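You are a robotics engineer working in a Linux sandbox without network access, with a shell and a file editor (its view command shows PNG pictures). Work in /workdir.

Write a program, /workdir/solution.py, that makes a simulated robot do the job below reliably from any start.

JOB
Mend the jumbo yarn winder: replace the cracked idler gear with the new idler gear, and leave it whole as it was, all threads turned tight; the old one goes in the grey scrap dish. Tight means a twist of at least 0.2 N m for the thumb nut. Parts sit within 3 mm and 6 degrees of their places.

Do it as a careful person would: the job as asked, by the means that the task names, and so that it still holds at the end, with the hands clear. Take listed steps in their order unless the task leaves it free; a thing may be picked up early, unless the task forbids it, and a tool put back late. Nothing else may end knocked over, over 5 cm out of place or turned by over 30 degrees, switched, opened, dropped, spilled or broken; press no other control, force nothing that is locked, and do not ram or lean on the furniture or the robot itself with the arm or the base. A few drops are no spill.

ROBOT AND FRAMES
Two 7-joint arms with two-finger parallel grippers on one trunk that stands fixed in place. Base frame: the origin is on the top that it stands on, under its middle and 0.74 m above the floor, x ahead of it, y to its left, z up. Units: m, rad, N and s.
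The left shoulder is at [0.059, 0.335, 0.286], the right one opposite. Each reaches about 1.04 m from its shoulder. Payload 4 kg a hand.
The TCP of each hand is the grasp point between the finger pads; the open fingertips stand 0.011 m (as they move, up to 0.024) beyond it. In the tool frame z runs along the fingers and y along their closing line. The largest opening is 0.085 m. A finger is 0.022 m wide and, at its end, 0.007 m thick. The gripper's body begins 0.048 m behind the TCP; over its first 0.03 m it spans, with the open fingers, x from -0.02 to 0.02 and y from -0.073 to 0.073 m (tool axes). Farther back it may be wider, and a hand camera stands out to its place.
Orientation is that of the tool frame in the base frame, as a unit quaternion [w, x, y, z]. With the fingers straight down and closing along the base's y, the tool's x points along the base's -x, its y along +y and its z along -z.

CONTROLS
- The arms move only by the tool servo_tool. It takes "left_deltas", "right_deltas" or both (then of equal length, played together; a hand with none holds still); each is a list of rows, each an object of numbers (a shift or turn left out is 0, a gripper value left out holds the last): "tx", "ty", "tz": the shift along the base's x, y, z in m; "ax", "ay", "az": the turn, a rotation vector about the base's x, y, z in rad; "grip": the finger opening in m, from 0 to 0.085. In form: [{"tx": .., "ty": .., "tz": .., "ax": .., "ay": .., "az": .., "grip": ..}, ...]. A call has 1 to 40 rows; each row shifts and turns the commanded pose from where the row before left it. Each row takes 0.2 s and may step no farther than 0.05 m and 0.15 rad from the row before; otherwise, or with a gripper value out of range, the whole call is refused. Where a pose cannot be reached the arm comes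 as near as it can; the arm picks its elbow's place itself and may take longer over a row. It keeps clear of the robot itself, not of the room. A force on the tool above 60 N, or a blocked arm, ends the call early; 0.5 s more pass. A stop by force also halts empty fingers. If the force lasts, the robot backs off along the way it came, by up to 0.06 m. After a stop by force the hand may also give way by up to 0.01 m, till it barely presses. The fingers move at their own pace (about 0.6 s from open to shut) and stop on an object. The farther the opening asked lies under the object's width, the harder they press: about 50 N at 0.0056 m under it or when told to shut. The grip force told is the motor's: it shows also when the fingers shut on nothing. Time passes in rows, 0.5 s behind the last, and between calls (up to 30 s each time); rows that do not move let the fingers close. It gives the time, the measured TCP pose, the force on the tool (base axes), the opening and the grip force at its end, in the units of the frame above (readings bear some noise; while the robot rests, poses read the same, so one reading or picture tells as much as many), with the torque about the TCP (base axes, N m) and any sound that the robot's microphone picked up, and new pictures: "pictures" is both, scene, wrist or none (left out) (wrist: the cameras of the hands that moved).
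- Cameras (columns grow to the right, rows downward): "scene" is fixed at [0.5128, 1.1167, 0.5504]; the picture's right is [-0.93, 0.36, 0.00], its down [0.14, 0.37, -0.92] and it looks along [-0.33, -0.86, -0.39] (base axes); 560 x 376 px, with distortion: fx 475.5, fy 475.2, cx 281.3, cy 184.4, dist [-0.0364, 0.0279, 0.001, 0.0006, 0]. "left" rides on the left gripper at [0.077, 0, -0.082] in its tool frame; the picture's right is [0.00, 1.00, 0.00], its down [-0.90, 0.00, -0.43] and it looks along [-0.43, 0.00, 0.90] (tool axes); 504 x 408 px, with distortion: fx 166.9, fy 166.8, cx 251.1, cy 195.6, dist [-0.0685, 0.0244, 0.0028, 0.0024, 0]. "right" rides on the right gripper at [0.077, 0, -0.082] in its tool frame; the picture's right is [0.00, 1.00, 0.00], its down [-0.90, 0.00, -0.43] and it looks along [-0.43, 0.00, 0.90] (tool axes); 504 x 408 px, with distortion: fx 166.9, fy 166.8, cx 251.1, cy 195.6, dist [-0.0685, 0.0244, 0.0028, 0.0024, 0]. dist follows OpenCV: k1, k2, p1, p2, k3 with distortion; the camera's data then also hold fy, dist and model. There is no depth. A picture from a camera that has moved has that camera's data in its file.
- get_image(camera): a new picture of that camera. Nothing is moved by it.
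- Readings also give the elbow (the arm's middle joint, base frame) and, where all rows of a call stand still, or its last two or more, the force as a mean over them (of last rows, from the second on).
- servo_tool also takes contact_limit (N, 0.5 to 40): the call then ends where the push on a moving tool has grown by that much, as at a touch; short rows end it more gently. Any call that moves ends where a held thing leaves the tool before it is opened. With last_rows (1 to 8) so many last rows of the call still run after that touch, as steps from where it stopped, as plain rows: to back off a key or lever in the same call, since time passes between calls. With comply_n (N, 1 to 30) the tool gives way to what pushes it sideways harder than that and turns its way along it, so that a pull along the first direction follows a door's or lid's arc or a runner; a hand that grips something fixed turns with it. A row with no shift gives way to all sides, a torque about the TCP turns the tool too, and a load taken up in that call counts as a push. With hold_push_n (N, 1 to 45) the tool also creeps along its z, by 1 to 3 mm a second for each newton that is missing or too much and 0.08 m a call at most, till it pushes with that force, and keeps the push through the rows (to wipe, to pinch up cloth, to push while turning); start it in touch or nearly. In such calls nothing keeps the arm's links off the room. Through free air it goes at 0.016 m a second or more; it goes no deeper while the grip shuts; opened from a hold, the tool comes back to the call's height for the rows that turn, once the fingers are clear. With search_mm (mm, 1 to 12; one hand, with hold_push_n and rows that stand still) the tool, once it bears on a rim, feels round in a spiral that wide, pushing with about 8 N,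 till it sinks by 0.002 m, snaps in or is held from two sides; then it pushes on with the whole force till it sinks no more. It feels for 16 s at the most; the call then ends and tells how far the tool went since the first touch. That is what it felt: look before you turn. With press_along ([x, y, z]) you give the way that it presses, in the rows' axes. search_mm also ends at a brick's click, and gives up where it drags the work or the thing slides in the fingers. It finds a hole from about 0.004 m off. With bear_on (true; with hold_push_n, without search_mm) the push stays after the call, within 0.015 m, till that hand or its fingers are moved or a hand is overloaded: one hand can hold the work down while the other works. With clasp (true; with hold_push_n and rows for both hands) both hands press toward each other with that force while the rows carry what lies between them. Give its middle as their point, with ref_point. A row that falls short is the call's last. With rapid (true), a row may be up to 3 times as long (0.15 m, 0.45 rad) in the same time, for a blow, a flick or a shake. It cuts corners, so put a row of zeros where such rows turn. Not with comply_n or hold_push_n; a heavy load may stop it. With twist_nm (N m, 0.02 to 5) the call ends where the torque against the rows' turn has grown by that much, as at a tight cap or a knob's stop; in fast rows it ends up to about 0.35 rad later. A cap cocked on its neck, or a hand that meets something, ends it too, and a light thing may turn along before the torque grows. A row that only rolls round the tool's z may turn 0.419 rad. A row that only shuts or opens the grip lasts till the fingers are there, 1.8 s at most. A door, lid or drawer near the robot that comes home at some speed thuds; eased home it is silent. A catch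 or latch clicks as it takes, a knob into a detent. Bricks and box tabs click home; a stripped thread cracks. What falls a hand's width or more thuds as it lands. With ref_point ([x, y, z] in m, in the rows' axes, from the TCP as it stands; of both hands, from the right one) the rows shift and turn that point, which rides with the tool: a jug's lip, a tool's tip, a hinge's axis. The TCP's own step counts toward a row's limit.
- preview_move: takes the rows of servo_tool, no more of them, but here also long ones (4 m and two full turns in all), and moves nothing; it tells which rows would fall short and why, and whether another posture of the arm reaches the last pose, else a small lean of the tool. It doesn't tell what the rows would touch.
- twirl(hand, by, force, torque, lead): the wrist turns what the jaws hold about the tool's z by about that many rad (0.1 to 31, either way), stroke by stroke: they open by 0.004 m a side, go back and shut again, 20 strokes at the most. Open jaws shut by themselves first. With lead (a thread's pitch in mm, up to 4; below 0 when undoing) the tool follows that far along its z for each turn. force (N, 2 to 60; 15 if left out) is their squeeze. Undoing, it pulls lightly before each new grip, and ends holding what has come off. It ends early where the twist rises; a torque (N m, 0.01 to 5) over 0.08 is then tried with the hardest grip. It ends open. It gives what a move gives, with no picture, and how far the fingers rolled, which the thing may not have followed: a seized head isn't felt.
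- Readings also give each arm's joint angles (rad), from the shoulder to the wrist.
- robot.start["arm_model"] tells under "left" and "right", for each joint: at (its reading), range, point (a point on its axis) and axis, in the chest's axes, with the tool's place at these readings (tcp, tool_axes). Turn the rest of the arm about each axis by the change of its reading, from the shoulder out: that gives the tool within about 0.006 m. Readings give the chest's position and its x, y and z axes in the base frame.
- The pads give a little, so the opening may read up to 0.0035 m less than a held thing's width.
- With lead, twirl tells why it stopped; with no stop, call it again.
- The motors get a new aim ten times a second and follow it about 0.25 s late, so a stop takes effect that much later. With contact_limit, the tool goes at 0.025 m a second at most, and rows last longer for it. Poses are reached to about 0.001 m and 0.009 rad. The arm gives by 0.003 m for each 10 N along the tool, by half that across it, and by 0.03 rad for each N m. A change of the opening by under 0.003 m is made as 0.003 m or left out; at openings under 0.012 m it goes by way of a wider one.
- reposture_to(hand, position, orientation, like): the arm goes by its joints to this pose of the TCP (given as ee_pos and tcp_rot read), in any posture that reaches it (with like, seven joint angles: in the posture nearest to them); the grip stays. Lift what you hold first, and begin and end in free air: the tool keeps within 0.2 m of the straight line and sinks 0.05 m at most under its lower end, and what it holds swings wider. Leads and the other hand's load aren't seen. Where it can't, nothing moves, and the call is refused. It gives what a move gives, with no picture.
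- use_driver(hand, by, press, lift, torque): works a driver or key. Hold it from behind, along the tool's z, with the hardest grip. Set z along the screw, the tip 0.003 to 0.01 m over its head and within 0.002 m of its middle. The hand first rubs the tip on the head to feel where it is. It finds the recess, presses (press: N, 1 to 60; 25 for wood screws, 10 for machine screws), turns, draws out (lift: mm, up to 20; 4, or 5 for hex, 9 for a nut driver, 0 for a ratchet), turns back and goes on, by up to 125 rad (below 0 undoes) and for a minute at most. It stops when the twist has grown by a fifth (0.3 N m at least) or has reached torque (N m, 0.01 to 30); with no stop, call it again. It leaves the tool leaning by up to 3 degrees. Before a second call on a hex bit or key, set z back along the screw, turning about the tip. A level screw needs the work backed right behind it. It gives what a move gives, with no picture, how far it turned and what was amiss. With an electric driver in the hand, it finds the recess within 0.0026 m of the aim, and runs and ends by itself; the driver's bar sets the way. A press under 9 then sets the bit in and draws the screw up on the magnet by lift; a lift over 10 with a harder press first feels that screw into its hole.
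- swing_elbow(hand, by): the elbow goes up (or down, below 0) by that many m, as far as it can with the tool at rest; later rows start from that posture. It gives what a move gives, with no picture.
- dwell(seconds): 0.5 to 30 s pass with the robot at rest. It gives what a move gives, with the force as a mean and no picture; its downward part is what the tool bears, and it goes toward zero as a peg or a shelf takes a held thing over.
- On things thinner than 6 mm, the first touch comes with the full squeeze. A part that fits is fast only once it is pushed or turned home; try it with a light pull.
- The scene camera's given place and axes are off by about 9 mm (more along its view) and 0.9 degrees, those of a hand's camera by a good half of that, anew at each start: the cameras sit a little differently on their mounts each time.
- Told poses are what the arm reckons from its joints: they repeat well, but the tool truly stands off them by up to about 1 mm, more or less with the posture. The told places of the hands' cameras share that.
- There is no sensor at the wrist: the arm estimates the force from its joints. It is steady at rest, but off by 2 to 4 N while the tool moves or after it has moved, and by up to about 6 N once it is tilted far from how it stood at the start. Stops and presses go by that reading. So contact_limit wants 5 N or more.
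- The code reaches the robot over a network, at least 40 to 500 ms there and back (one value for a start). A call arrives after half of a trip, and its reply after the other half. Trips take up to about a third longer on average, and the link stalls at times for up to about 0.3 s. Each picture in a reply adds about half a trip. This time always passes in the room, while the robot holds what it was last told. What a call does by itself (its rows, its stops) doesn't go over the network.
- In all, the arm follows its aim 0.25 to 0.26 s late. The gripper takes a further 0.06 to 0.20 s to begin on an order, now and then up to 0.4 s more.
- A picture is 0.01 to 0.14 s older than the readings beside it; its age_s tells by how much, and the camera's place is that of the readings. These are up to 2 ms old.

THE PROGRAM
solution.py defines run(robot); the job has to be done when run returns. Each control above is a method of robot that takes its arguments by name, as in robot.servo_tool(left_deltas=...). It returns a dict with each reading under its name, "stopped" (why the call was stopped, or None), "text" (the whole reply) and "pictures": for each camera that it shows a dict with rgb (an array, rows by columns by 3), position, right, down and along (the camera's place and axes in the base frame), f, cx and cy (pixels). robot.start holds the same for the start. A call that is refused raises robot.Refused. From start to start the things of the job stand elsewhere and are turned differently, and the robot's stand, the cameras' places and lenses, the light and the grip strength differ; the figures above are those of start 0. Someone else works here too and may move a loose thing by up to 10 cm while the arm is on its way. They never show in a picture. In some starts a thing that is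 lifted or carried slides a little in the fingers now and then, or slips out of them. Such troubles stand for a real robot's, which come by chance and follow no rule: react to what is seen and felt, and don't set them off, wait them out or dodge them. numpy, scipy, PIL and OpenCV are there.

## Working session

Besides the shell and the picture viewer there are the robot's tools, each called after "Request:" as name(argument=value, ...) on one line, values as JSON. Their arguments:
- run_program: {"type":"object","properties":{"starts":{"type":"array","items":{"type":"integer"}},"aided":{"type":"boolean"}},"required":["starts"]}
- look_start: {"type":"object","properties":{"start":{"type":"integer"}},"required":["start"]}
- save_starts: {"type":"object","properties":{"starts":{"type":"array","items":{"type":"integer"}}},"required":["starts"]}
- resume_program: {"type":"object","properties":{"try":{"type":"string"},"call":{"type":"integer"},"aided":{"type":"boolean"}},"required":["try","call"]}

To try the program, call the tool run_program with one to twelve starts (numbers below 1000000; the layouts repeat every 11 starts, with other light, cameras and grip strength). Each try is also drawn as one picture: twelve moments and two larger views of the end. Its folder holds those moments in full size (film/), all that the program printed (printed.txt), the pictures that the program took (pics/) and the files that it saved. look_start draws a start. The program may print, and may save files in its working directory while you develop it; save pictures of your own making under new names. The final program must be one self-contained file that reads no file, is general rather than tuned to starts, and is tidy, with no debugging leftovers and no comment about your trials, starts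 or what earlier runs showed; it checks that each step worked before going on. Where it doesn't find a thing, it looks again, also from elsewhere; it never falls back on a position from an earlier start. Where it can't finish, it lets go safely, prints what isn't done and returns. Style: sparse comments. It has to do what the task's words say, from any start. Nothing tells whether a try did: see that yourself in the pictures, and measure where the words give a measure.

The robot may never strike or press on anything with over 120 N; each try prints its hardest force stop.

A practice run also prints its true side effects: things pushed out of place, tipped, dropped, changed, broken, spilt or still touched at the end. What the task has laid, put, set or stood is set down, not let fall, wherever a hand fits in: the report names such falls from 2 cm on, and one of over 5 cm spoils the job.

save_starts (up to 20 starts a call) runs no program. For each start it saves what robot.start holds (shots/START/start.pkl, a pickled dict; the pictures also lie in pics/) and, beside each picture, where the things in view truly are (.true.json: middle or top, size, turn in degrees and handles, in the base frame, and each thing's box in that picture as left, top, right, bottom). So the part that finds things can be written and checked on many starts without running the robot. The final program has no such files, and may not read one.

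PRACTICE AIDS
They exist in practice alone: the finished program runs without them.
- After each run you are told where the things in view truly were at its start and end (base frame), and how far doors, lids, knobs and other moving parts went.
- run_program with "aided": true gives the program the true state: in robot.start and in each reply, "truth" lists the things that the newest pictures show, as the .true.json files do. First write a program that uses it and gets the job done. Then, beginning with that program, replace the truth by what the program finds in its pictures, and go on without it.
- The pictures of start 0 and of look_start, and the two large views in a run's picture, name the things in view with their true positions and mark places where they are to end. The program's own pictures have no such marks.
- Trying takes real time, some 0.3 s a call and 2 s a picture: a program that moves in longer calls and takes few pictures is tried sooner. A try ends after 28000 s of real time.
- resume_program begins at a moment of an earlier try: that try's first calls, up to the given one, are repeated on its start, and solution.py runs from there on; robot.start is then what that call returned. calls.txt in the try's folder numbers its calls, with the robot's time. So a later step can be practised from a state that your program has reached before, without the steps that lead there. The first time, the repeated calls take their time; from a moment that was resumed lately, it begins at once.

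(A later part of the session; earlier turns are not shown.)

View /tmp/m1.png

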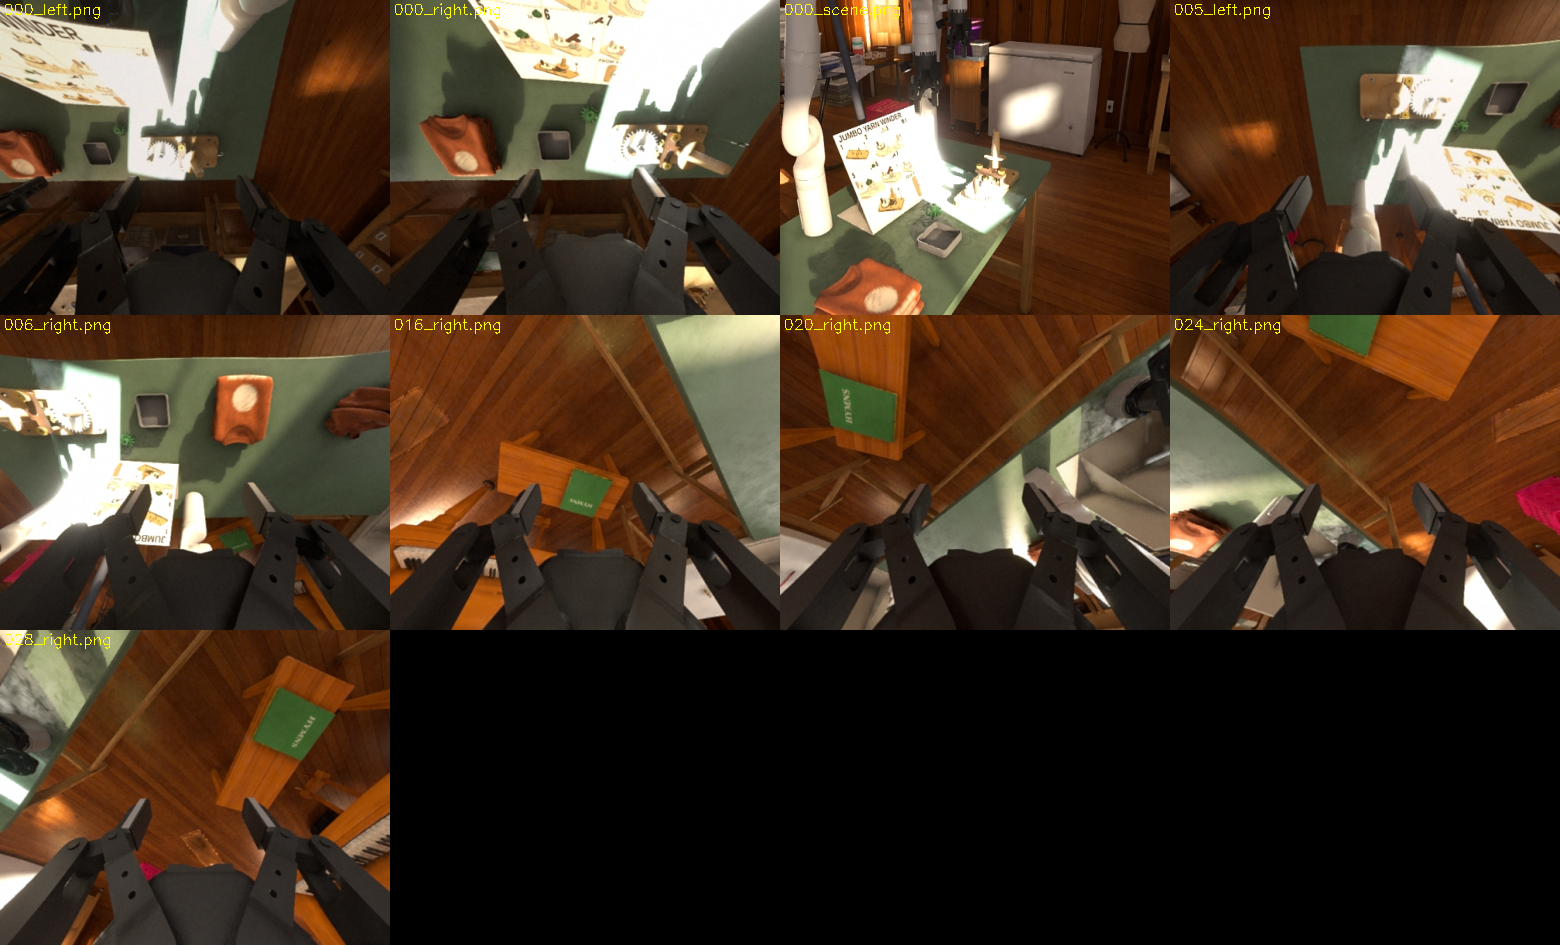

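View /tmp/m.png

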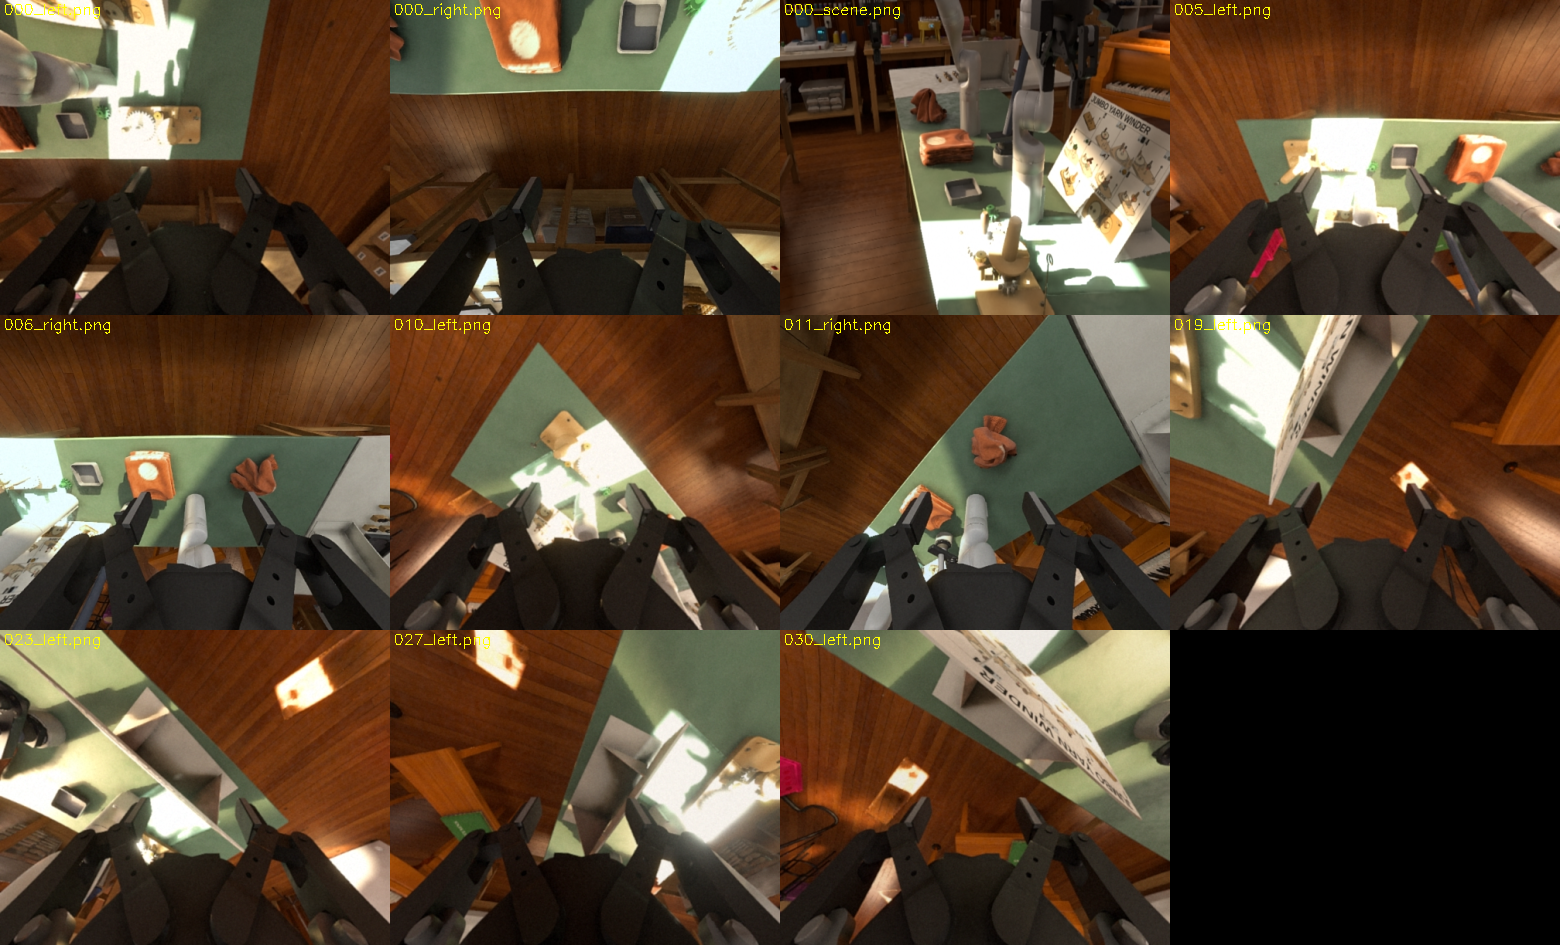

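```bash
cd /workdir && cat src/a_geom.py src/b_models.py; ls shots | sort -n | tr '\n' ' '; cat dev/fw.py
```

```text
"""Replace the cracked idler gear of the jumbo yarn winder."""
from contextlib import suppress
from copy import copy
from itertools import product

import cv2
import numpy as np
from scipy.sparse import csr_matrix
from scipy.sparse.csgraph import dijkstra
from scipy.spatial import ConvexHull
from scipy.spatial.transform import Rotation

UP = np.array([0.0, 0.0, 1.0])


class Failed(Exception):
    pass


class Hemmed(Failed):
    """The hand has no room to take a part."""

    def __init__(self, part):
        super().__init__(f'the hand does not get at the {part.name}')
        self.part = part


class Anew(Exception):
    """A part has got away or does not sit right in the fingers: the step has to begin again."""


# ---------------------------------------------------------------- poses

def pose(shift=(0, 0, 0), turn=(0, 0, 0)):
    T = np.eye(4)
    T[:3, :3] = Rotation.from_rotvec(turn).as_matrix()
    T[:3, 3] = shift
    return T


def flat(x=0.0, y=0.0, z=0.0, yaw=0.0):
    return pose((x, y, z), (0, 0, yaw))


def apply(T, points):
    return np.asarray(points, float) @ T[:3, :3].T + T[:3, 3]


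def rotvec(T):
    return Rotation.from_matrix(T[:3, :3]).as_rotvec()


def yaw_of(T):
    return np.arctan2(T[1, 0], T[0, 0])


def tilt_of(T):
    return np.arccos(np.clip(T[2, 2], -1, 1))


def apart(A, B):
    return norm(A[:3, 3] - B[:3, 3])


def wrap(angle, period=2 * np.pi):
    return (angle + period / 2) % period - period / 2


def heading(angle):
    return np.array([np.cos(angle), np.sin(angle), 0.0])


def unit(v):
    return v / np.maximum(np.linalg.norm(v, axis=-1, keepdims=True), 1e-12)


def best_of(scored):
    return max(scored, key=lambda option: option[0])


inv, norm = np.linalg.inv, np.linalg.norm
UPSIDE_DOWN, END_TO_END = pose(turn=(np.pi, 0, 0)), pose(turn=(np.pi / 2, 0, 0))


# ---------------------------------------------------------------- shapes

def drum(radius, z0, z1, x=0.0, y=0.0, top=None, sides=24):
    a = np.arange(sides) * 2 * np.pi / sides
    return np.array([(x + r * np.cos(t), y + r * np.sin(t), z)
                     for r, z in ((radius, z0), (top or radius, z1)) for t in a])


def slab(x0, x1, y0, y1, z0, z1, corner=0.0):
    return np.vstack([drum(corner, z0, z1, x, y, sides=16)
                      for x in (x0 + corner, x1 - corner) for y in (y0 + corner, y1 - corner)])


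def cog(count, root, tip, z0, z1, paint, flank=(0.0021, 0.0019, 0.0008)):
    edge = zip((root - 0.001, (root + tip) / 2, tip), flank)
    tooth = np.array([(r, s * w, z) for r, w in edge for s in (-1, 1) for z in (z0, z1)])
    teeth = [apply(flat(yaw=2 * np.pi * k / count), tooth) for k in range(count)]
    return [(solid, paint) for solid in teeth + [drum(root, z0, z1, sides=2 * count)]]


class Shape:
    """A rigid thing as a union of convex, painted solids."""

    def __init__(self, solids):
        self.solids = solids
        self.paints = np.array([paint for _, paint in solids])
        self.corners = np.vstack([points for points, _ in solids])
        planes, ends, sides, owner = [], [], [], []
        for k, (points, _) in enumerate(solids):
            hull = ConvexHull(points)
            planes.append(np.unique(hull.equations.round(7), axis=0))
            for j in range(3):
                other = hull.neighbors[:, j]
                sharp = (other > np.arange(len(other))) & (norm(hull.equations - hull.equations[other], axis=1) > 1e-6)
                ends.append(points[np.delete(hull.simplices, j, 1)][sharp])
                sides.append(np.stack([hull.equations, hull.equations[other]], 1)[sharp])
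                owner += [k] * sharp.sum()
        self.first = np.cumsum([0] + [len(p) for p in planes[:-1]])
        self.planes, self.ends, self.sides = np.vstack(planes), np.vstack(ends), np.vstack(sides)
        self.owner = np.array(owner)

    def cloud(self):
        """Points spread over the solids, close enough to test them against a map of heights."""
        middles = np.array([points.mean(0) for points, _ in self.solids])[self.owner]
        rims = np.linspace(self.ends[:, 0], self.ends[:, 1], 8)
        points = np.vstack([*rims, *((rims + middles) / 2)])
        kept = np.unique((points / 0.006).round(), axis=0, return_index=True)[1]
        return np.unique(np.vstack([points[kept], self.corners]), axis=0)

    def distance(self, points):
        """About how far the nearest of the points lies outside; below zero inside."""
        return np.maximum.reduceat(points @ self.planes[:, :3].T + self.planes[:, 3], self.first, 1).min()

    def crossings(self, eye, points, margin):
        """Per ray and solid: whether it is hit, and the share of the way to the point at which it is entered."""
        height = self.planes @ np.r_[eye, 1] - margin
        rate = (points - eye) @ self.planes[:, :3].T
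        share = -height / np.where(np.abs(rate) < 1e-12, 1e-12, rate)
        enter = np.maximum.reduceat(np.where(rate < -1e-12, share, 0), self.first, 1)
        leave = np.minimum.reduceat(np.where(rate < -1e-12, np.inf, share), self.first, 1)
        return enter < leave, enter

    def silhouette(self, eye, spacing):
        """Points on the rims of the solids as seen from eye, with their outward ways and solids."""
        facing = self.sides @ np.r_[eye, 1] > 0
        rim = np.flatnonzero(facing[:, 0] != facing[:, 1])
        a, b = self.ends[rim, 0], self.ends[rim, 1]
        out = np.cross(unit(a - eye), b - a)
        run = np.r_[0, np.cumsum(norm(out, axis=1))]
        at = np.arange(spacing / 2, run[-1], spacing)
        k = np.searchsorted(run, at) - 1
        out = unit(out) * np.sign((out * self.sides[rim, :, :3].sum(1)).sum(1))[:, None]
        share = (at - run[k]) / (run[k + 1] - run[k])
        return a[k] + share[:, None] * (b - a)[k], out[k], self.owner[rim[k]]


class Thing:
    """A shape at the pose T. It looks the same after 1 / folds of a turn."""

    def __init__(self, name, shape, T=None, folds=1):
        self.name, self.shape, self.T, self.folds = name, shape, T, folds
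        self.paint = shape.paints[0]
        self.radius = norm(shape.corners[:, :2], axis=1).max()
        self.height = shape.corners[:, 2].max()
        self.fine_turn = min(0.005 / self.radius, np.pi / 2 / folds)
        self.seated = False

    def at(self, T):
        twin = copy(self)
        twin.T = T
        return twin


class Part(Thing):
    """A thing to be handled.

    Upright, the TCP takes it at grasp (in its own frame), the jaws closing along its y on width. Lying otherwise, it
    is taken across a waist: a frame and the width along its y. It is free of the winder once it is rise above its
    seat. The rough shape leaves out what is too fine to search for."""

    def __init__(self, name, shape, seat, folds, grasp, width, rise, waists, rough=None, is_round=True):
        super().__init__(name, shape, folds=folds)
        self.seat, self.grasp, self.width, self.rise = seat, grasp, width, rise
        self.waists, self.rough, self.is_round = waists, rough or shape, is_round
        self.cloud = shape.cloud()
        self.middle = self.cloud.mean(0)
        self.size = norm(self.cloud - self.middle, axis=1).max()

    def centre(self):
        return apply(self.T, self.middle)

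    def stands(self):
        return tilt_of(self.T) < 0.25 and abs(self.T[2, 3]) < 0.006


# ---------------------------------------------------------------- the winder, about its idler pin, x toward the spindle

# Mean and spread of log(red / green), log(blue / green) and log(green), with the table as the reference.
PAINTS = {name: np.float32(tone) for name, tone in {
    'table': ((-0.12, -0.28, 4.9), (0.05, 0.055, 0.6)),
    'green': ((-0.65, -0.55, 4.6), (0.22, 0.2, 0.6)),
    'white': ((0.03, -0.12, 5.4), (0.04, 0.08, 0.3)),
    'grey': ((0.07, -0.06, 4.8), (0.045, 0.05, 0.4)),
    'wood': ((0.24, -0.5, 5.15), (0.08, 0.15, 0.35)),
    'brown': ((0.45, -0.35, 4.25), (0.14, 0.12, 0.4)),
    'brass': ((0.35, -1.1, 4.3), (0.18, 0.35, 0.5)),
    'yellow': ((0.15, -1.1, 5.0), (0.08, 0.3, 0.4)),
    'dark': ((0.1, -0.12, 3.9), (0.1, 0.12, 0.45)),
}.items()}
ANY_WAY, LEVEL = (0.01, 0.01, 0.01, 0.3, 0.3, 0.3), (0.01, 0.01, 0.01, 0, 0, 0.3)
ON_TABLE, ON_SEAT = (0.01, 0.01, 0.0005, 0, 0, 0.2), (0.0006, 0.0006, 0.0005, 0, 0, 0.2)
MOUNT_SLACK = np.array([0.004] * 3 + [0.008] * 3)

STUDS = (-0.05, 0.05)
BASE = [(slab(-0.1816, 0.148, -0.0747, 0.0747, 0.0015, 0.0176, 0.02), 'wood')]
FRAME = Shape(BASE + [(drum(0.0054, 0.0176, 0.0202, x, y, sides=12), 'dark')
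                      for x in (-0.165, 0.1082) for y in (-0.058, 0.058)]
              + [(drum(0.0093, 0.0176, 0.05, 0, y), 'wood') for y in STUDS]
              + [(drum(0.003, 0.05, 0.068, 0, y, sides=8), 'plain') for y in STUDS]
              + [(drum(0.0103, 0.0176, 0.0205), 'dark'), (drum(0.004, 0.02, 0.059, sides=8), 'plain'),
                 (drum(0.004, 0.018, 0.155, 0.13, 0.05, top=0.008, sides=8), 'plain')])
CRANK = Shape(cog(30, 0.0546, 0.063, 0.022, 0.034, 'white')
              + [(drum(0.0075, 0.0446, 0.0584), 'dark'), (drum(0.011, 0.035, 0.087, -0.042, sides=8), 'plain')])
SPINDLE = Shape(cog(10, 0.015, 0.0232, 0.022, 0.034, 'white')
                + [(drum(0.01, 0.035, 0.063, top=0.008), 'plain'),
                   (slab(-0.005, 0.005, -0.005, 0.005, 0.063, 0.079), 'plain')])
BRIDGE = Shape([(slab(-0.0147, 0.0147, -0.0638, 0.0638, 0.0003, 0.0102, 0.006), 'brown'),
                (slab(0, 0.0632, -0.0147, 0.0147, 0.0003, 0.0102, 0.006), 'brown')])
NUT = Shape([(drum(0.0129, 0.007, 0.016), 'brass'), (drum(0.008, 0, 0.007), 'brass')])
CONE = pose((0.0007, 0, 0.0324), (0, 0.2, 0))
HEAD = Shape([(drum(0.0217, 0.0005, 0.03), 'wood'), (apply(CONE, drum(0.0468, 0, 0.0035, sides=40)), 'wood'),
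              (apply(CONE, drum(0.0183, 0.0035, 0.0893, top=0.0132)), 'wood')])
DISH_FLOOR, DISH_BLOCK = 0.003, slab(-0.055, 0.055, -0.055, 0.055, 0, 0.022, 0.012)
DISH_WALLS = slab(0.052, 0.055, -0.044, 0.044, 0, 0.022), DISH_BLOCK[(DISH_BLOCK[:, :2] > 0.042).all(1)]
DISH = Shape([(apply(flat(yaw=k * np.pi / 2), wall), 'grey') for wall in DISH_WALLS for k in range(4)]
             + [(DISH_BLOCK * (0.96, 0.96, DISH_FLOOR / 0.022), 'grey')])

CRANK_SEAT, SPINDLE_SEAT = flat(-0.0866), flat(0.0466, yaw=np.pi / 10)
GEAR_SEAT, BRIDGE_SEAT, HEAD_SEAT = flat(z=0.021), flat(z=0.05), SPINDLE_SEAT @ flat(z=0.063)
NUT_SEATS = [flat(0, y, 0.06) for y in STUDS]


def joined(*placed):
    return Shape([(apply(T, points), paint) for shape, T in placed for points, paint in shape.solids])


SKETCH = joined((Shape(BASE), flat()), (Shape([(drum(0.059, 0.021, 0.035), 'white')]), CRANK_SEAT),
                (BRIDGE, BRIDGE_SEAT), (HEAD, HEAD_SEAT))


def winding_head():
    waists = [(CONE @ flat(z=0.045), 0.032), (CONE @ flat(z=0.07), 0.029), (flat(z=0.014), 0.0434)]
    return Part('winding head', HEAD, HEAD_SEAT, 1, (0.0155, 0, 0.087), 0.0325, 0.016, waists)


def thumb_nut(seat):
    waists = [(flat(z=0.0115), 0.027), (flat(z=0.008) @ END_TO_END, 0.016)]
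    return Part('thumb nut', NUT, seat, 16, (0, 0, 0.0275), 0.027, 0.008, waists)


def gear_bridge():
    waists = [(flat(x, y, 0.0052, np.pi / 2 * (y != 0)), 0.03) for x, y in ((0.034, 0), (0, 0.036), (0, -0.036))]
    return Part('gear bridge', BRIDGE, BRIDGE_SEAT, 1, (0.031, 0, 0.0255), 0.03, 0.029, waists, is_round=False)


def idler_gear(name, paint):
    hub = [(drum(0.0114, 0.01, 0.0285), paint)]
    shape, rough = cog(13, 0.021, 0.0291, 0.0014, 0.012, paint), [(drum(0.026, 0.0014, 0.012), paint)]
    waists = [(flat(z=0.0067), 0.0575), (flat(z=0.021), 0.0236), (flat(z=0.0143) @ END_TO_END, 0.0285)]
    return Part(name, Shape(shape + hub), GEAR_SEAT, 13, (0, 0, 0.041), 0.0236, 0.038, waists, Shape(rough + hub))


def fingertip(opening):
    return np.interp(opening, (0.018, 0.04, 0.06, 0.085), (0.0244, 0.0226, 0.0191, 0.0109))


def gripper(opening):
    tip, y = fingertip(opening), opening / 2
    finger = np.vstack([slab(-0.0115, 0.0115, y, y + 0.008, tip - 0.001, tip),
                        slab(-0.0115, 0.0115, y, y + 0.015, tip - 0.038, tip - 0.018)])
    link = np.vstack([slab(-0.015, 0.015, y, y + 0.022, tip - 0.05, tip - 0.036),
                      slab(-0.021, 0.021, 0.012, 0.073, -0.09, -0.055)])
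    body = np.vstack([slab(-0.02, 0.02, -0.04, 0.04, -0.06, -0.048), drum(0.04, -0.12, -0.08, sides=12)])
    return Shape([(points * (1, side, 1), 'dark') for points in (finger, link) for side in (1, -1)] + [(body, 'dark')])


def hand_cloud(opening):
    camera = slab(0.055, 0.108, -0.022, 0.022, -0.12, -0.068)
    return Shape(gripper(opening).solids + [(camera, 'dark'), (drum(0.06, -0.3, -0.13, sides=12), 'white')]).cloud()
0 1 2 3 4 5 6 7 8 9 10 11 12 13 14 15 16 17 18 19 20 21 22 23 24 25 26 27 28 29 30 31 32 33 34 35 36 37 38 39 40 41 42 43 44 45 46 47 48 49 50 200 201 202 203 204 205 206 207 208 209 210 211 212 213 214 215 216 217 218 219 300 301 302 303 304 305 306 307 308 309 310 311 312 313 314 315 316 317 318 319 320 321 322 323 324 325 326 327 328 329 330 331 332 333 334 335 336 337 338 339 from vz import *
import types,json
from multiprocessing import Pool
def one(s):
    d=pickle.load(open(f'shots/{s}/start.pkl','rb')); j=Job(types.SimpleNamespace(start=d)); views=j.first_views
    k=s%11; true=flat(.26,-.429,0,-np.pi/4) if k==1 else flat(.47,.187,0,np.pi/2) if k in(3,5,7,10) else flat(.22,.537,0,np.pi/2)
    R=[search(SKETCH, views, turns(spot, 1, np.pi / 18, inv(CRANK_SEAT)), span=0.024, gap=4) for spot in patches(views, 'white', 0.055, [0.035], (0.3, 0), 0.9)[:12]]
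    ok=lambda T:T is not None and apart(T,true)<.05 and abs(yaw_of(inv(true)@T))<.25
    return s,max([a for a,T in R if ok(T)],default=0),max([a for a,T in R if not ok(T)],default=0)
cv2.setNumThreads(1)
with Pool(2) as p: R=np.array(p.map(one,sorted(int(x) for x in os.listdir('shots')),1))
print('mean',R[:,1:].mean(0).round(3),'maxfalse',R[:,2].max().round(2)); print(' '.join('%d:%.2f/%.2f'%tuple(r) for r in R if r[1]<.37 or r[2]>.3))
```

```bash
cd /workdir && cat src/d_arm.py
```

```text
# ---------------------------------------------------------------- the arm

WRIST = np.array([0, 0, -0.3095])
UPPER_ARM, FOREARM, NEAREST, FARTHEST = 0.421, 0.314, 0.25, 0.715
OPEN = 0.085


def upright(x, y, z, yaw):
    """The tool pointing down, with its camera toward yaw."""
    return flat(x, y, z, yaw) @ UPSIDE_DOWN


def raised(T, height):
    return pose(height * UP) @ T


def turned(T, turn, point):
    return pose(point, turn) @ pose(-np.asarray(point)) @ T


def tool_yaw(T):
    return np.arctan2(T[0, 1], -T[1, 1])


def lean_of(T):
    return np.arccos(np.clip(-T[2, 2], -1, 1))


class Arm:
    def __init__(self, robot, hand):
        self.robot, self.hand = robot, hand
        start, model = robot.start, robot.start['arm_model'][hand]
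        self.shoulder = np.array(model['point'][1]) @ start['chest axes'] + start['chest position']
        self.roll_sign = -np.sign(np.dot(model['axis'][6], model['tool_axes'][2]))
        self.swing_sign = np.sign(model['axis'][0][2])
        self.mount = np.zeros(6)
        self.read(start)
        self.first_view = View(start['pictures'][hand], self.mount, [Thing('hand', gripper(self.opening), self.T)])
        self.camera_to_tool = inv(self.first_view.told) @ self.T

    def read(self, reply, aim=None):
        """Take in a reply. The commanded pose isn't told, so it is tracked from the rows and the readings."""
        turn = Rotation.from_quat(np.roll(reply[self.hand + '_tcp_rot'], -1)).as_rotvec()
        self.T = pose(reply[self.hand + '_ee_pos'], turn)
        self.opening, self.squeeze = reply[self.hand + '_gripper_width'], reply[self.hand + '_grip_force']
        self.joints = np.array(reply[self.hand + '_joint angles'])
        self.elbow, self.torque = reply[self.hand + '_elbow'], reply[self.hand + '_wrist_torque'][2]
        self.stopped = reply.get('stopped')
        if aim is None or self.stopped or apart(self.T, aim) > 0.0015:
            self.aim, self.trust = self.T, 0.5
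        else:
            off = inv(aim) @ self.T
            self.aim = aim @ pose(self.trust * off[:3, 3], self.trust * rotvec(off))
            self.trust = max(0.25, self.trust / (1 + self.trust))

    def move(self, *targets, step=0.03, turn=0.14, grip=None, **options):
        """Go straight through the target poses; false if the move was stopped or fell short."""
        rows, aims, at = [], [], self.aim
        for target in targets:
            shift, spin = target[:3, 3] - at[:3, 3], rotvec(target @ inv(at))
            count = int(max(1, np.ceil(norm(shift) / step), np.ceil(norm(spin) / turn)))
            for k in range(1, count + 1):
                rows.append(dict(zip(('tx', 'ty', 'tz', 'ax', 'ay', 'az'), (np.r_[shift, spin] / count).tolist())))
                aims.append(turned(pose(shift * k / count) @ at, spin * k / count, at[:3, 3] + shift * k / count))
            at = target
        if grip is not None:
            rows[0]['grip'] = float(grip)
        for k in range(0, len(rows), 40):
            aim = aims[k:k + 40][-1]
            self.read(self.robot.servo_tool(**{self.hand + '_deltas': rows[k:k + 40]}, **options), aim)
            if self.stopped or apart(self.T, aim) > 0.01:
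                return False
        return True

    def grip(self, opening):
        self.read(self.robot.servo_tool(**{self.hand + '_deltas': [{'grip': float(opening)}]}), self.aim)

    def roll(self, angle, advance=0.0, step=0.4, **options):
        """Turn about the tool's z, anticlockwise from above, and rise by advance."""
        count = int(np.ceil(abs(angle) / step))
        return self.move(*[self.aim @ flat(z=-advance * k / count, yaw=-angle * k / count)
                           for k in range(1, count + 1)], turn=0.41, **options)

    def rolling_torque(self):
        """The mean torque about the vertical while the tool rolls on clockwise."""
        torques = []
        for _ in range(6):
            self.roll(-0.06)
            torques.append(self.torque)
        return np.mean(torques[1:])

    def wound_up(self):
        """Whether the shoulder or the wrist has flipped over, so that its joints stand the long way round."""
        first, _, third, _, fifth = np.abs(self.joints[:5])
        return first + third > 3.5 or first > 2.9 or fifth > 2.3

    def unwind(self):
        like = self.joints * (0, 0, 0, 1, 0, 1, 0)
        like[[0, 6]] = self.swing_sign * self.bearing(self.T[:3, 3]), self.roll_sign * self.twist(self.T)
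        orientation = np.roll(Rotation.from_matrix(self.T[:3, :3]).as_quat(), 1)
        with suppress(self.robot.Refused):
            self.read(self.robot.reposture_to(hand=self.hand, position=self.T[:3, 3].tolist(),
                                              orientation=orientation.tolist(), like=like.tolist()))

    def keep_elbow_up(self):
        if self.elbow[2] < 0.52:
            with suppress(self.robot.Refused):
                self.read(self.robot.swing_elbow(hand=self.hand, by=0.25), self.aim)

    def look(self):
        view = View(self.robot.get_image(camera=self.hand)['pictures'][self.hand], self.mount)
        view.tool = view.told @ self.camera_to_tool
        view.blockers.append(Thing('hand', gripper(self.opening), view.tool))
        return view

    def bearing(self, point):
        return np.arctan2(point[..., 1] - self.shoulder[1], point[..., 0] - self.shoulder[0])

    def twist(self, T):
        """How far the wrist is rolled from the middle of its range at that pose."""
        return wrap(tool_yaw(T) - self.bearing(T[:3, 3]))

    def twist_now(self):
        about = 1.2 * self.roll_sign * self.joints[6]
        return about + wrap(self.twist(self.aim) - about)

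    def works_at(self, point):
        out = norm((point - self.shoulder)[:2])
        return 0.1 < out < 0.8 and abs(self.bearing(point)) < 2.2 and norm(point[:2] + (0.15, 0)) > 0.22

    def fold(self, wrists):
        """How far the wrist has to rise from these places for the arm to fold that far."""
        wrists = wrists - self.shoulder
        return np.sqrt(np.maximum(NEAREST ** 2 - norm(wrists[..., :2], axis=-1) ** 2, 0)) - wrists[..., 2]

    def reaches(self, T):
        return NEAREST <= norm(apply(T, WRIST) - self.shoulder) <= FARTHEST

    def strain(self, T):
        """How near a leaning tool brings the wrist to its limits or to being straight; 0 while it is well clear."""
        if not self.reaches(T):
            return np.inf
        wrist = apply(T, WRIST)
        far = norm(wrist - self.shoulder)
        dip = (np.arccos((far ** 2 + FOREARM ** 2 - UPPER_ARM ** 2) / (2 * far * FOREARM))
               - np.arcsin((wrist - self.shoulder)[2] / far))
        forearm = upright(0, 0, 0, self.bearing(wrist) + np.pi) @ pose(turn=(0, dip - np.pi / 2, 0))
        swing, bend, roll = Rotation.from_matrix((inv(forearm) @ T @ flat(yaw=np.pi))[:3, :3]).as_euler('ZYZ')
        over = np.maximum([abs(swing) - 1.5, abs(bend - 1.15) - 0.65, abs(roll) - 2.5], 0)
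        return 25 * lean_of(T) * (over ** 2).sum() + 20 * max(0, abs(self.twist(T)) - 2.65)

    def leaned(self, T, pivot):
        """T, leaned about pivot toward or away from the shoulder no more than it takes to be in reach."""
        axis = heading(self.bearing(pivot) + np.pi / 2)
        for angle in sorted(np.radians(np.arange(-45, 45, 0.5)), key=abs):
            if self.reaches(leaning := turned(T, angle * axis, pivot)):
                return leaning
        raise Failed('a place is out of reach')

    def turn_to(self, goal):
        """The tool's turn on the way to goal that keeps the wrist within its range."""
        return self.twist(goal) + self.bearing(goal[:3, 3]) - self.twist_now() - self.bearing(self.aim[:3, 3])

    def direct(self, goal):
        """A track of (turn, x, y) to goal that only skirts the shoulder."""
        points = np.linspace(self.aim[:3, 3], goal[:3, 3]) - self.shoulder
        out = norm(points[:, :2], axis=1)
        points = points * np.maximum(1, min(out[0], out[-1], 0.3) / out)[:, None] + self.shoulder
        swing = self.bearing(points) - self.bearing(points[0])
        return np.c_[swing + np.linspace(0, self.turn_to(goal) - swing[-1]), points[:, :2]]

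    def route(self, goal, track=None):
        """Evenly spaced poses from here to goal, along a track."""
        track = self.direct(goal) if track is None else track
        first, last = (np.r_[T[2, 3], rotvec(inv(upright(0, 0, 0, tool_yaw(T))) @ T)] for T in (self.aim, goal))
        run = np.r_[0, np.cumsum(np.abs(np.diff(track, axis=0) / (0.12, 0.018, 0.018)).max(1))] + 1e-9
        poses = []
        for share in np.linspace(0, 1, int(run[-1] + norm((last - first)[1:]) / 0.2) + 2):
            turn, x, y = (np.interp(share * run[-1], run, values) for values in track.T)
            z, *lean = first + share * (last - first)
            poses.append(upright(x, y, z, tool_yaw(self.aim) + turn) @ pose(turn=lean))
        return poses


# ---------------------------------------------------------------- the table

class Bench:
    """Where the table is bare, and how high the things on it stand."""

    PITCH, CORNER, STEP, TALLEST = 0.005, np.array([-0.5, -1.1]), 0.02, 0.28

    def __init__(self, columns):
        self.grid = cells(self.CORNER[0], 1.2, self.CORNER[1], 1.1, self.PITCH)
        self.columns = np.any([norm((self.grid - column)[..., :2], axis=-1) < 0.05 for column in columns], 0)
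        self.top = np.zeros(self.grid.shape[:2], bool)
        self.clutter = np.zeros(self.grid.shape[:2], np.float32)
        self.glare, self.trims = np.zeros(self.top.shape), 0
        self.see_through = np.zeros((round(self.TALLEST / self.STEP), *self.top.shape), int)

    def index(self, points, cell_map):
        size = np.array(cell_map.shape)
        k = (points[..., :2] - self.CORNER) / self.PITCH * size / self.top.shape
        return tuple(np.moveaxis(np.clip(k.round().astype(int), 0, size - 1), -1, 0))

    def grown(self, cell_map, margin):
        size = 2 * round(margin / self.PITCH * len(cell_map) / len(self.top)) + 1
        return cv2.dilate(np.float32(cell_map), cv2.getStructuringElement(cv2.MORPH_ELLIPSE, (size, size)))

    def heights(self, things, zoom=1):
        tops = np.zeros(zoom * np.array(self.top.shape), np.float32)
        for thing in things:
            faces = np.split(thing.shape.planes @ inv(thing.T), thing.shape.first[1:])
            for (points, _), planes in zip(thing.shape.solids, faces):
                points, roofs = apply(thing.T, points), planes[planes[:, 2] > 0.3]
                rim = np.stack(self.index(points, tops), 1).astype(np.int32)
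                window = np.zeros(np.ptp(rim, axis=0)[::-1] + 1, np.uint8)
                under = np.argwhere(cv2.fillConvexPoly(window, cv2.convexHull(rim - rim.min(0)), 1).T) + rim.min(0)
                levels = -((under * self.PITCH / zoom + self.CORNER) @ roofs[:, :2].T + roofs[:, 3]) / roofs[:, 2]
                k = tuple(under.T)
                tops[k] = np.maximum(tops[k], levels.min(1, initial=points[:, 2].max()))
        return tops

    def survey(self, views, things):
        """What is neither table nor one of the things is clutter, as high as no picture sees the table through it.

        A patch of glare with no clutter next to it is taken to be flat."""
        for level, count in enumerate(self.see_through):
            count += (painted(views, 'table', self.grid + level * self.STEP * UP) > 0.5).sum(0)
        self.glare += np.nansum(painted(views, 'glare', self.grid) - 0.35, 0)
        known = self.grown(self.heights(things) > 0, 0.015) > 0
        bare = cv2.morphologyEx(np.uint8(self.see_through[0] >= 2), cv2.MORPH_OPEN, np.ones((3, 3))) > 0
        labels = cv2.connectedComponents(np.uint8(bare | known | (self.grown(self.glare > 0, 0.015) > 0)))[1]
        joined_up = (bare | known) & (labels == labels[self.index(things[0].T[:3, 3], labels)])
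        rim = cv2.convexHull(np.argwhere(joined_up & bare)[:, ::-1].astype(np.int32))
        self.top = cv2.fillConvexPoly(np.zeros(bare.shape, np.uint8), rim, 1) > 0
        strange = cv2.morphologyEx(np.uint8(self.top & ~joined_up), cv2.MORPH_OPEN, np.ones((5, 5))) > 0
        self.clutter[:] = 0.01 * strange
        strange &= self.grown(cv2.erode(np.uint8(strange & (self.glare <= 0)), np.ones((5, 5))), 0.05) > 0
        for level, count in enumerate(self.see_through[1:], 2):
            self.clutter[strange & (count == 0) | self.columns] = level * self.STEP

    def terrain(self, things, margin, zoom=1):
        clutter = np.kron(self.grown(self.clutter, max(margin, 0.015)), np.ones((zoom, zoom), np.float32))
        return np.maximum(self.grown(self.heights(things, zoom), margin), clutter)

    def clearance(self, terrain, points, table=True):
        below = terrain[self.index(points, terrain)]
        return np.min(points[:, 2] - below, where=table | (below > 0), initial=1.0)

    def is_top(self, point):
        return self.top[self.index(point, self.top)]

    def is_clear(self, point):
        return self.is_top(point) and not self.clutter[self.index(point, self.clutter)]

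    def is_bare(self, view, spot, radius, others):
        """Whether a picture shows only table about a spot, however the light tints it."""
        near = self.grid[norm(self.grid - spot, axis=-1) < radius]
        return (painted([view], 'tinted', near[None], others) < 0.2).sum() < 20

    def trim(self):
        """Take some of the margin off the clutter; false if none is left."""
        self.trims += 1
        if self.trims <= 2:
            self.clutter = -self.grown(-self.clutter, 0.015)
        return self.trims <= 2

    def room(self, blocked):
        return cv2.distanceTransform(np.uint8(~blocked), cv2.DIST_L2, 5) * self.PITCH


class Ways:
    """The best ways to carry a load from where it is: short, low over the table, and away from its edges."""

    PITCH, HALF = np.array([0.3, 0.015, 0.015]), np.array([18, 36, 36])  # in turn, x and y

    def __init__(self, arm, bench, things, load, hand):
        self.arm, self.start = arm, np.r_[0, arm.aim[:2, 3]]
        size = 2 * self.HALF + 1
        self.nodes = self.start + self.PITCH * (np.moveaxis(np.indices(size), 0, -1) - self.HALF)
        places, terrain = self.nodes[0][..., [1, 2, 0]] * (1, 1, 0), bench.terrain(things, 0.025)
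        ground, edges = (cell_map[bench.index(places, cell_map)] for cell_map in (terrain, bench.room(~bench.top)))
        grounded = pose(-np.r_[self.start[1:], apply(arm.aim, load)[:, 2].min()]) @ arm.aim
        body, lifts, barred = apply(grounded, np.vstack([load, hand])), [], []
        for turn in self.nodes[:, 0, 0, 0]:
            points = apply(flat(yaw=turn), body[body[:, 2].argsort()])
            columns, lowest = np.unique((points[:, :2] / self.PITCH[1:]).round().astype(int), True, axis=0)
            needs = [np.roll(ground, -column, (0, 1)) - z for column, z in zip(columns, points[lowest, 2])]
            wrists = places + apply(flat(yaw=turn) @ grounded, WRIST)
            twists = arm.twist_now() + turn + arm.bearing(arm.aim[:3, 3]) - arm.bearing(places)
            lifts.append(np.max(needs + [arm.fold(wrists)], 0))
            barred.append((np.abs(twists) > 2.75) | (norm(wrists - arm.shoulder, axis=-1) > FARTHEST))
        risks = (0.02 + np.array(lifts) + 0.5 * np.maximum(0.1 - edges, 0) + barred).ravel()
        index = np.arange(risks.size).reshape(size)
        steps = np.array([(1, 0, 0), (0, 1, 0), (0, 0, 1), (0, 1, 1), (0, 1, -1)])
        tails = np.tile(index[:-1, :-1, 1:-1].reshape(-1, 1), len(steps))
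        heads = tails + steps @ (size[1] * size[2], size[2], 1)
        rows = norm(steps * (2, 0.75, 0.75), axis=1) + np.abs(risks[tails] - risks[heads]) / 0.04
        graph = csr_matrix(((rows * (risks[tails] + risks[heads]) / 2).ravel(), (tails.ravel(), heads.ravel())),
                           (risks.size,) * 2)
        self.prices, self.before = dijkstra(graph, False, risks.size // 2, return_predecessors=True)

    def node(self, turn, points):
        cell = (np.stack(np.broadcast_arrays(turn, points[..., 0], points[..., 1]), -1) - self.start) / self.PITCH
        return np.ravel_multi_index(np.moveaxis(cell.round().astype(int) + self.HALF, -1, 0), 2 * self.HALF + 1, 'clip')

    def price(self, goal):
        return self.prices[self.node(self.arm.turn_to(goal), goal[:3, 3])]

    def track(self, goal):
        end = np.r_[self.arm.turn_to(goal), goal[:2, 3]]
        trail = [self.node(end[0], end[1:])]
        while self.before[trail[0]] >= 0:
            trail.insert(0, self.before[trail[0]])
        track = np.vstack([self.start, self.nodes.reshape(-1, 3)[trail[1:-1]], end])
        for _ in range(3):
            track[1:-1] = (track[:-2] + 2 * track[1:-1] + track[2:]) / 4
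        return track
```

Request:
save_starts(starts=[2000,2001,2002,2003,2004,2005,2006,2007,2008,2009,2010,2011,2012,2013,2014,2015,2016,2017,2018,2019])

```text
shots/2000: start.pkl, pics/000_scene.true.json, pics/000_right.true.json, pics/000_left.true.json
shots/2001: start.pkl, pics/000_scene.true.json, pics/000_right.true.json, pics/000_left.true.json
shots/2002: start.pkl, pics/000_scene.true.json, pics/000_right.true.json, pics/000_left.true.json
shots/2003: start.pkl, pics/000_scene.true.json, pics/000_right.true.json, pics/000_left.true.json
shots/2004: start.pkl, pics/000_scene.true.json, pics/000_right.true.json, pics/000_left.true.json
shots/2005: start.pkl, pics/000_scene.true.json, pics/000_right.true.json, pics/000_left.true.json
shots/2006: start.pkl, pics/000_scene.true.json, pics/000_right.true.json, pics/000_left.true.json
shots/2007: start.pkl, pics/000_scene.true.json, pics/000_right.true.json, pics/000_left.true.json
shots/2008: start.pkl, pics/000_scene.true.json, pics/000_right.true.json, pics/000_left.true.json
shots/2009: start.pkl, pics/000_scene.true.json, pics/000_right.true.json, pics/000_left.true.json
shots/2010: start.pkl, pics/000_scene.true.json, pics/000_right.true.json, pics/000_left.true.json
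shots/2011: start.pkl, pics/000_scene.true.json, pics/000_right.true.json, pics/000_left.true.json
shots/2012: start.pkl, pics/000_scene.true.json, pics/000_right.true.json, pics/000_left.true.json
shots/2013: start.pkl, pics/000_scene.true.json, pics/000_right.true.json, pics/000_left.true.json
shots/2014: start.pkl, pics/000_scene.true.json, pics/000_right.true.json, pics/000_left.true.json
shots/2015: start.pkl, pics/000_scene.true.json, pics/000_right.true.json, pics/000_left.true.json
shots/2016: start.pkl, pics/000_scene.true.json, pics/000_right.true.json, pics/000_left.true.json
shots/2017: start.pkl, pics/000_scene.true.json, pics/000_right.true.json, pics/000_left.true.json
shots/2018: start.pkl, pics/000_scene.true.json, pics/000_right.true.json, pics/000_left.true.json
shots/2019: start.pkl, pics/000_scene.true.json, pics/000_right.true.json, pics/000_left.true.json
```

Request:
save_starts(starts=[2020,2021,2022,2023,2024,2025,2026,2027,2028,2029,2030,2031,2032,2033,2034,2035,2036,2037,2038,2039])

```text
shots/2020: start.pkl, pics/000_scene.true.json, pics/000_right.true.json, pics/000_left.true.json
shots/2021: start.pkl, pics/000_scene.true.json, pics/000_right.true.json, pics/000_left.true.json
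shots/2022: start.pkl, pics/000_scene.true.json, pics/000_right.true.json, pics/000_left.true.json
shots/2023: start.pkl, pics/000_scene.true.json, pics/000_right.true.json, pics/000_left.true.json
shots/2024: start.pkl, pics/000_scene.true.json, pics/000_right.true.json, pics/000_left.true.json
shots/2025: start.pkl, pics/000_scene.true.json, pics/000_right.true.json, pics/000_left.true.json
shots/2026: start.pkl, pics/000_scene.true.json, pics/000_right.true.json, pics/000_left.true.json
shots/2027: start.pkl, pics/000_scene.true.json, pics/000_right.true.json, pics/000_left.true.json
shots/2028: start.pkl, pics/000_scene.true.json, pics/000_right.true.json, pics/000_left.true.json
shots/2029: start.pkl, pics/000_scene.true.json, pics/000_right.true.json, pics/000_left.true.json
shots/2030: start.pkl, pics/000_scene.true.json, pics/000_right.true.json, pics/000_left.true.json
shots/2031: start.pkl, pics/000_scene.true.json, pics/000_right.true.json, pics/000_left.true.json
shots/2032: start.pkl, pics/000_scene.true.json, pics/000_right.true.json, pics/000_left.true.json
shots/2033: start.pkl, pics/000_scene.true.json, pics/000_right.true.json, pics/000_left.true.json
shots/2034: start.pkl, pics/000_scene.true.json, pics/000_right.true.json, pics/000_left.true.json
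shots/2035: start.pkl, pics/000_scene.true.json, pics/000_right.true.json, pics/000_left.true.json
shots/2036: start.pkl, pics/000_scene.true.json, pics/000_right.true.json, pics/000_left.true.json
shots/2037: start.pkl, pics/000_scene.true.json, pics/000_right.true.json, pics/000_left.true.json
shots/2038: start.pkl, pics/000_scene.true.json, pics/000_right.true.json, pics/000_left.true.json
shots/2039: start.pkl, pics/000_scene.true.json, pics/000_right.true.json, pics/000_left.true.json
```

Request:
save_starts(starts=[2040,2041,2042,2043,2044,2045,2046,2047,2048,2049,2050,2051,2052,2053,2054,2055,2056,2057,2058,2059])

```text
shots/2040: start.pkl, pics/000_scene.true.json, pics/000_right.true.json, pics/000_left.true.json
shots/2041: start.pkl, pics/000_scene.true.json, pics/000_right.true.json, pics/000_left.true.json
shots/2042: start.pkl, pics/000_scene.true.json, pics/000_right.true.json, pics/000_left.true.json
shots/2043: start.pkl, pics/000_scene.true.json, pics/000_right.true.json, pics/000_left.true.json
shots/2044: start.pkl, pics/000_scene.true.json, pics/000_right.true.json, pics/000_left.true.json
shots/2045: start.pkl, pics/000_scene.true.json, pics/000_right.true.json, pics/000_left.true.json
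shots/2046: start.pkl, pics/000_scene.true.json, pics/000_right.true.json, pics/000_left.true.json
shots/2047: start.pkl, pics/000_scene.true.json, pics/000_right.true.json, pics/000_left.true.json
shots/2048: start.pkl, pics/000_scene.true.json, pics/000_right.true.json, pics/000_left.true.json
shots/2049: start.pkl, pics/000_scene.true.json, pics/000_right.true.json, pics/000_left.true.json
shots/2050: start.pkl, pics/000_scene.true.json, pics/000_right.true.json, pics/000_left.true.json
shots/2051: start.pkl, pics/000_scene.true.json, pics/000_right.true.json, pics/000_left.true.json
shots/2052: start.pkl, pics/000_scene.true.json, pics/000_right.true.json, pics/000_left.true.json
shots/2053: start.pkl, pics/000_scene.true.json, pics/000_right.true.json, pics/000_left.true.json
shots/2054: start.pkl, pics/000_scene.true.json, pics/000_right.true.json, pics/000_left.true.json
shots/2055: start.pkl, pics/000_scene.true.json, pics/000_right.true.json, pics/000_left.true.json
shots/2056: start.pkl, pics/000_scene.true.json, pics/000_right.true.json, pics/000_left.true.json
shots/2057: start.pkl, pics/000_scene.true.json, pics/000_right.true.json, pics/000_left.true.json
shots/2058: start.pkl, pics/000_scene.true.json, pics/000_right.true.json, pics/000_left.true.json
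shots/2059: start.pkl, pics/000_scene.true.json, pics/000_right.true.json, pics/000_left.true.json
```

Request:
save_starts(starts=[2060,2061,2062,2063,2064,2065,2066,2067,2068,2069,2070,2071,2072,2073,2074,2075,2076,2077,2078,2079])

```text
shots/2060: start.pkl, pics/000_scene.true.json, pics/000_right.true.json, pics/000_left.true.json
shots/2061: start.pkl, pics/000_scene.true.json, pics/000_right.true.json, pics/000_left.true.json
shots/2062: start.pkl, pics/000_scene.true.json, pics/000_right.true.json, pics/000_left.true.json
shots/2063: start.pkl, pics/000_scene.true.json, pics/000_right.true.json, pics/000_left.true.json
shots/2064: start.pkl, pics/000_scene.true.json, pics/000_right.true.json, pics/000_left.true.json
shots/2065: start.pkl, pics/000_scene.true.json, pics/000_right.true.json, pics/000_left.true.json
shots/2066: start.pkl, pics/000_scene.true.json, pics/000_right.true.json, pics/000_left.true.json
shots/2067: start.pkl, pics/000_scene.true.json, pics/000_right.true.json, pics/000_left.true.json
shots/2068: start.pkl, pics/000_scene.true.json, pics/000_right.true.json, pics/000_left.true.json
shots/2069: start.pkl, pics/000_scene.true.json, pics/000_right.true.json, pics/000_left.true.json
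shots/2070: start.pkl, pics/000_scene.true.json, pics/000_right.true.json, pics/000_left.true.json
shots/2071: start.pkl, pics/000_scene.true.json, pics/000_right.true.json, pics/000_left.true.json
shots/2072: start.pkl, pics/000_scene.true.json, pics/000_right.true.json, pics/000_left.true.json
shots/2073: start.pkl, pics/000_scene.true.json, pics/000_right.true.json, pics/000_left.true.json
shots/2074: start.pkl, pics/000_scene.true.json, pics/000_right.true.json, pics/000_left.true.json
shots/2075: start.pkl, pics/000_scene.true.json, pics/000_right.true.json, pics/000_left.true.json
shots/2076: start.pkl, pics/000_scene.true.json, pics/000_right.true.json, pics/000_left.true.json
shots/2077: start.pkl, pics/000_scene.true.json, pics/000_right.true.json, pics/000_left.true.json
shots/2078: start.pkl, pics/000_scene.true.json, pics/000_right.true.json, pics/000_left.true.json
shots/2079: start.pkl, pics/000_scene.true.json, pics/000_right.true.json, pics/000_left.true.json
```

Request:
save_starts(starts=[2080,2081,2082,2083,2084,2085,2086,2087,2088,2089,2090,2091,2092,2093,2094,2095,2096,2097,2098,2099])

```text
shots/2080: start.pkl, pics/000_scene.true.json, pics/000_right.true.json, pics/000_left.true.json
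shots/2081: start.pkl, pics/000_scene.true.json, pics/000_right.true.json, pics/000_left.true.json
shots/2082: start.pkl, pics/000_scene.true.json, pics/000_right.true.json, pics/000_left.true.json
shots/2083: start.pkl, pics/000_scene.true.json, pics/000_right.true.json, pics/000_left.true.json
shots/2084: start.pkl, pics/000_scene.true.json, pics/000_right.true.json, pics/000_left.true.json
shots/2085: start.pkl, pics/000_scene.true.json, pics/000_right.true.json, pics/000_left.true.json
shots/2086: start.pkl, pics/000_scene.true.json, pics/000_right.true.json, pics/000_left.true.json
shots/2087: start.pkl, pics/000_scene.true.json, pics/000_right.true.json, pics/000_left.true.json
shots/2088: start.pkl, pics/000_scene.true.json, pics/000_right.true.json, pics/000_left.true.json
shots/2089: start.pkl, pics/000_scene.true.json, pics/000_right.true.json, pics/000_left.true.json
shots/2090: start.pkl, pics/000_scene.true.json, pics/000_right.true.json, pics/000_left.true.json
shots/2091: start.pkl, pics/000_scene.true.json, pics/000_right.true.json, pics/000_left.true.json
shots/2092: start.pkl, pics/000_scene.true.json, pics/000_right.true.json, pics/000_left.true.json
shots/2093: start.pkl, pics/000_scene.true.json, pics/000_right.true.json, pics/000_left.true.json
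shots/2094: start.pkl, pics/000_scene.true.json, pics/000_right.true.json, pics/000_left.true.json
shots/2095: start.pkl, pics/000_scene.true.json, pics/000_right.true.json, pics/000_left.true.json
shots/2096: start.pkl, pics/000_scene.true.json, pics/000_right.true.json, pics/000_left.true.json
shots/2097: start.pkl, pics/000_scene.true.json, pics/000_right.true.json, pics/000_left.true.json
shots/2098: start.pkl, pics/000_scene.true.json, pics/000_right.true.json, pics/000_left.true.json
shots/2099: start.pkl, pics/000_scene.true.json, pics/000_right.true.json, pics/000_left.true.json
```

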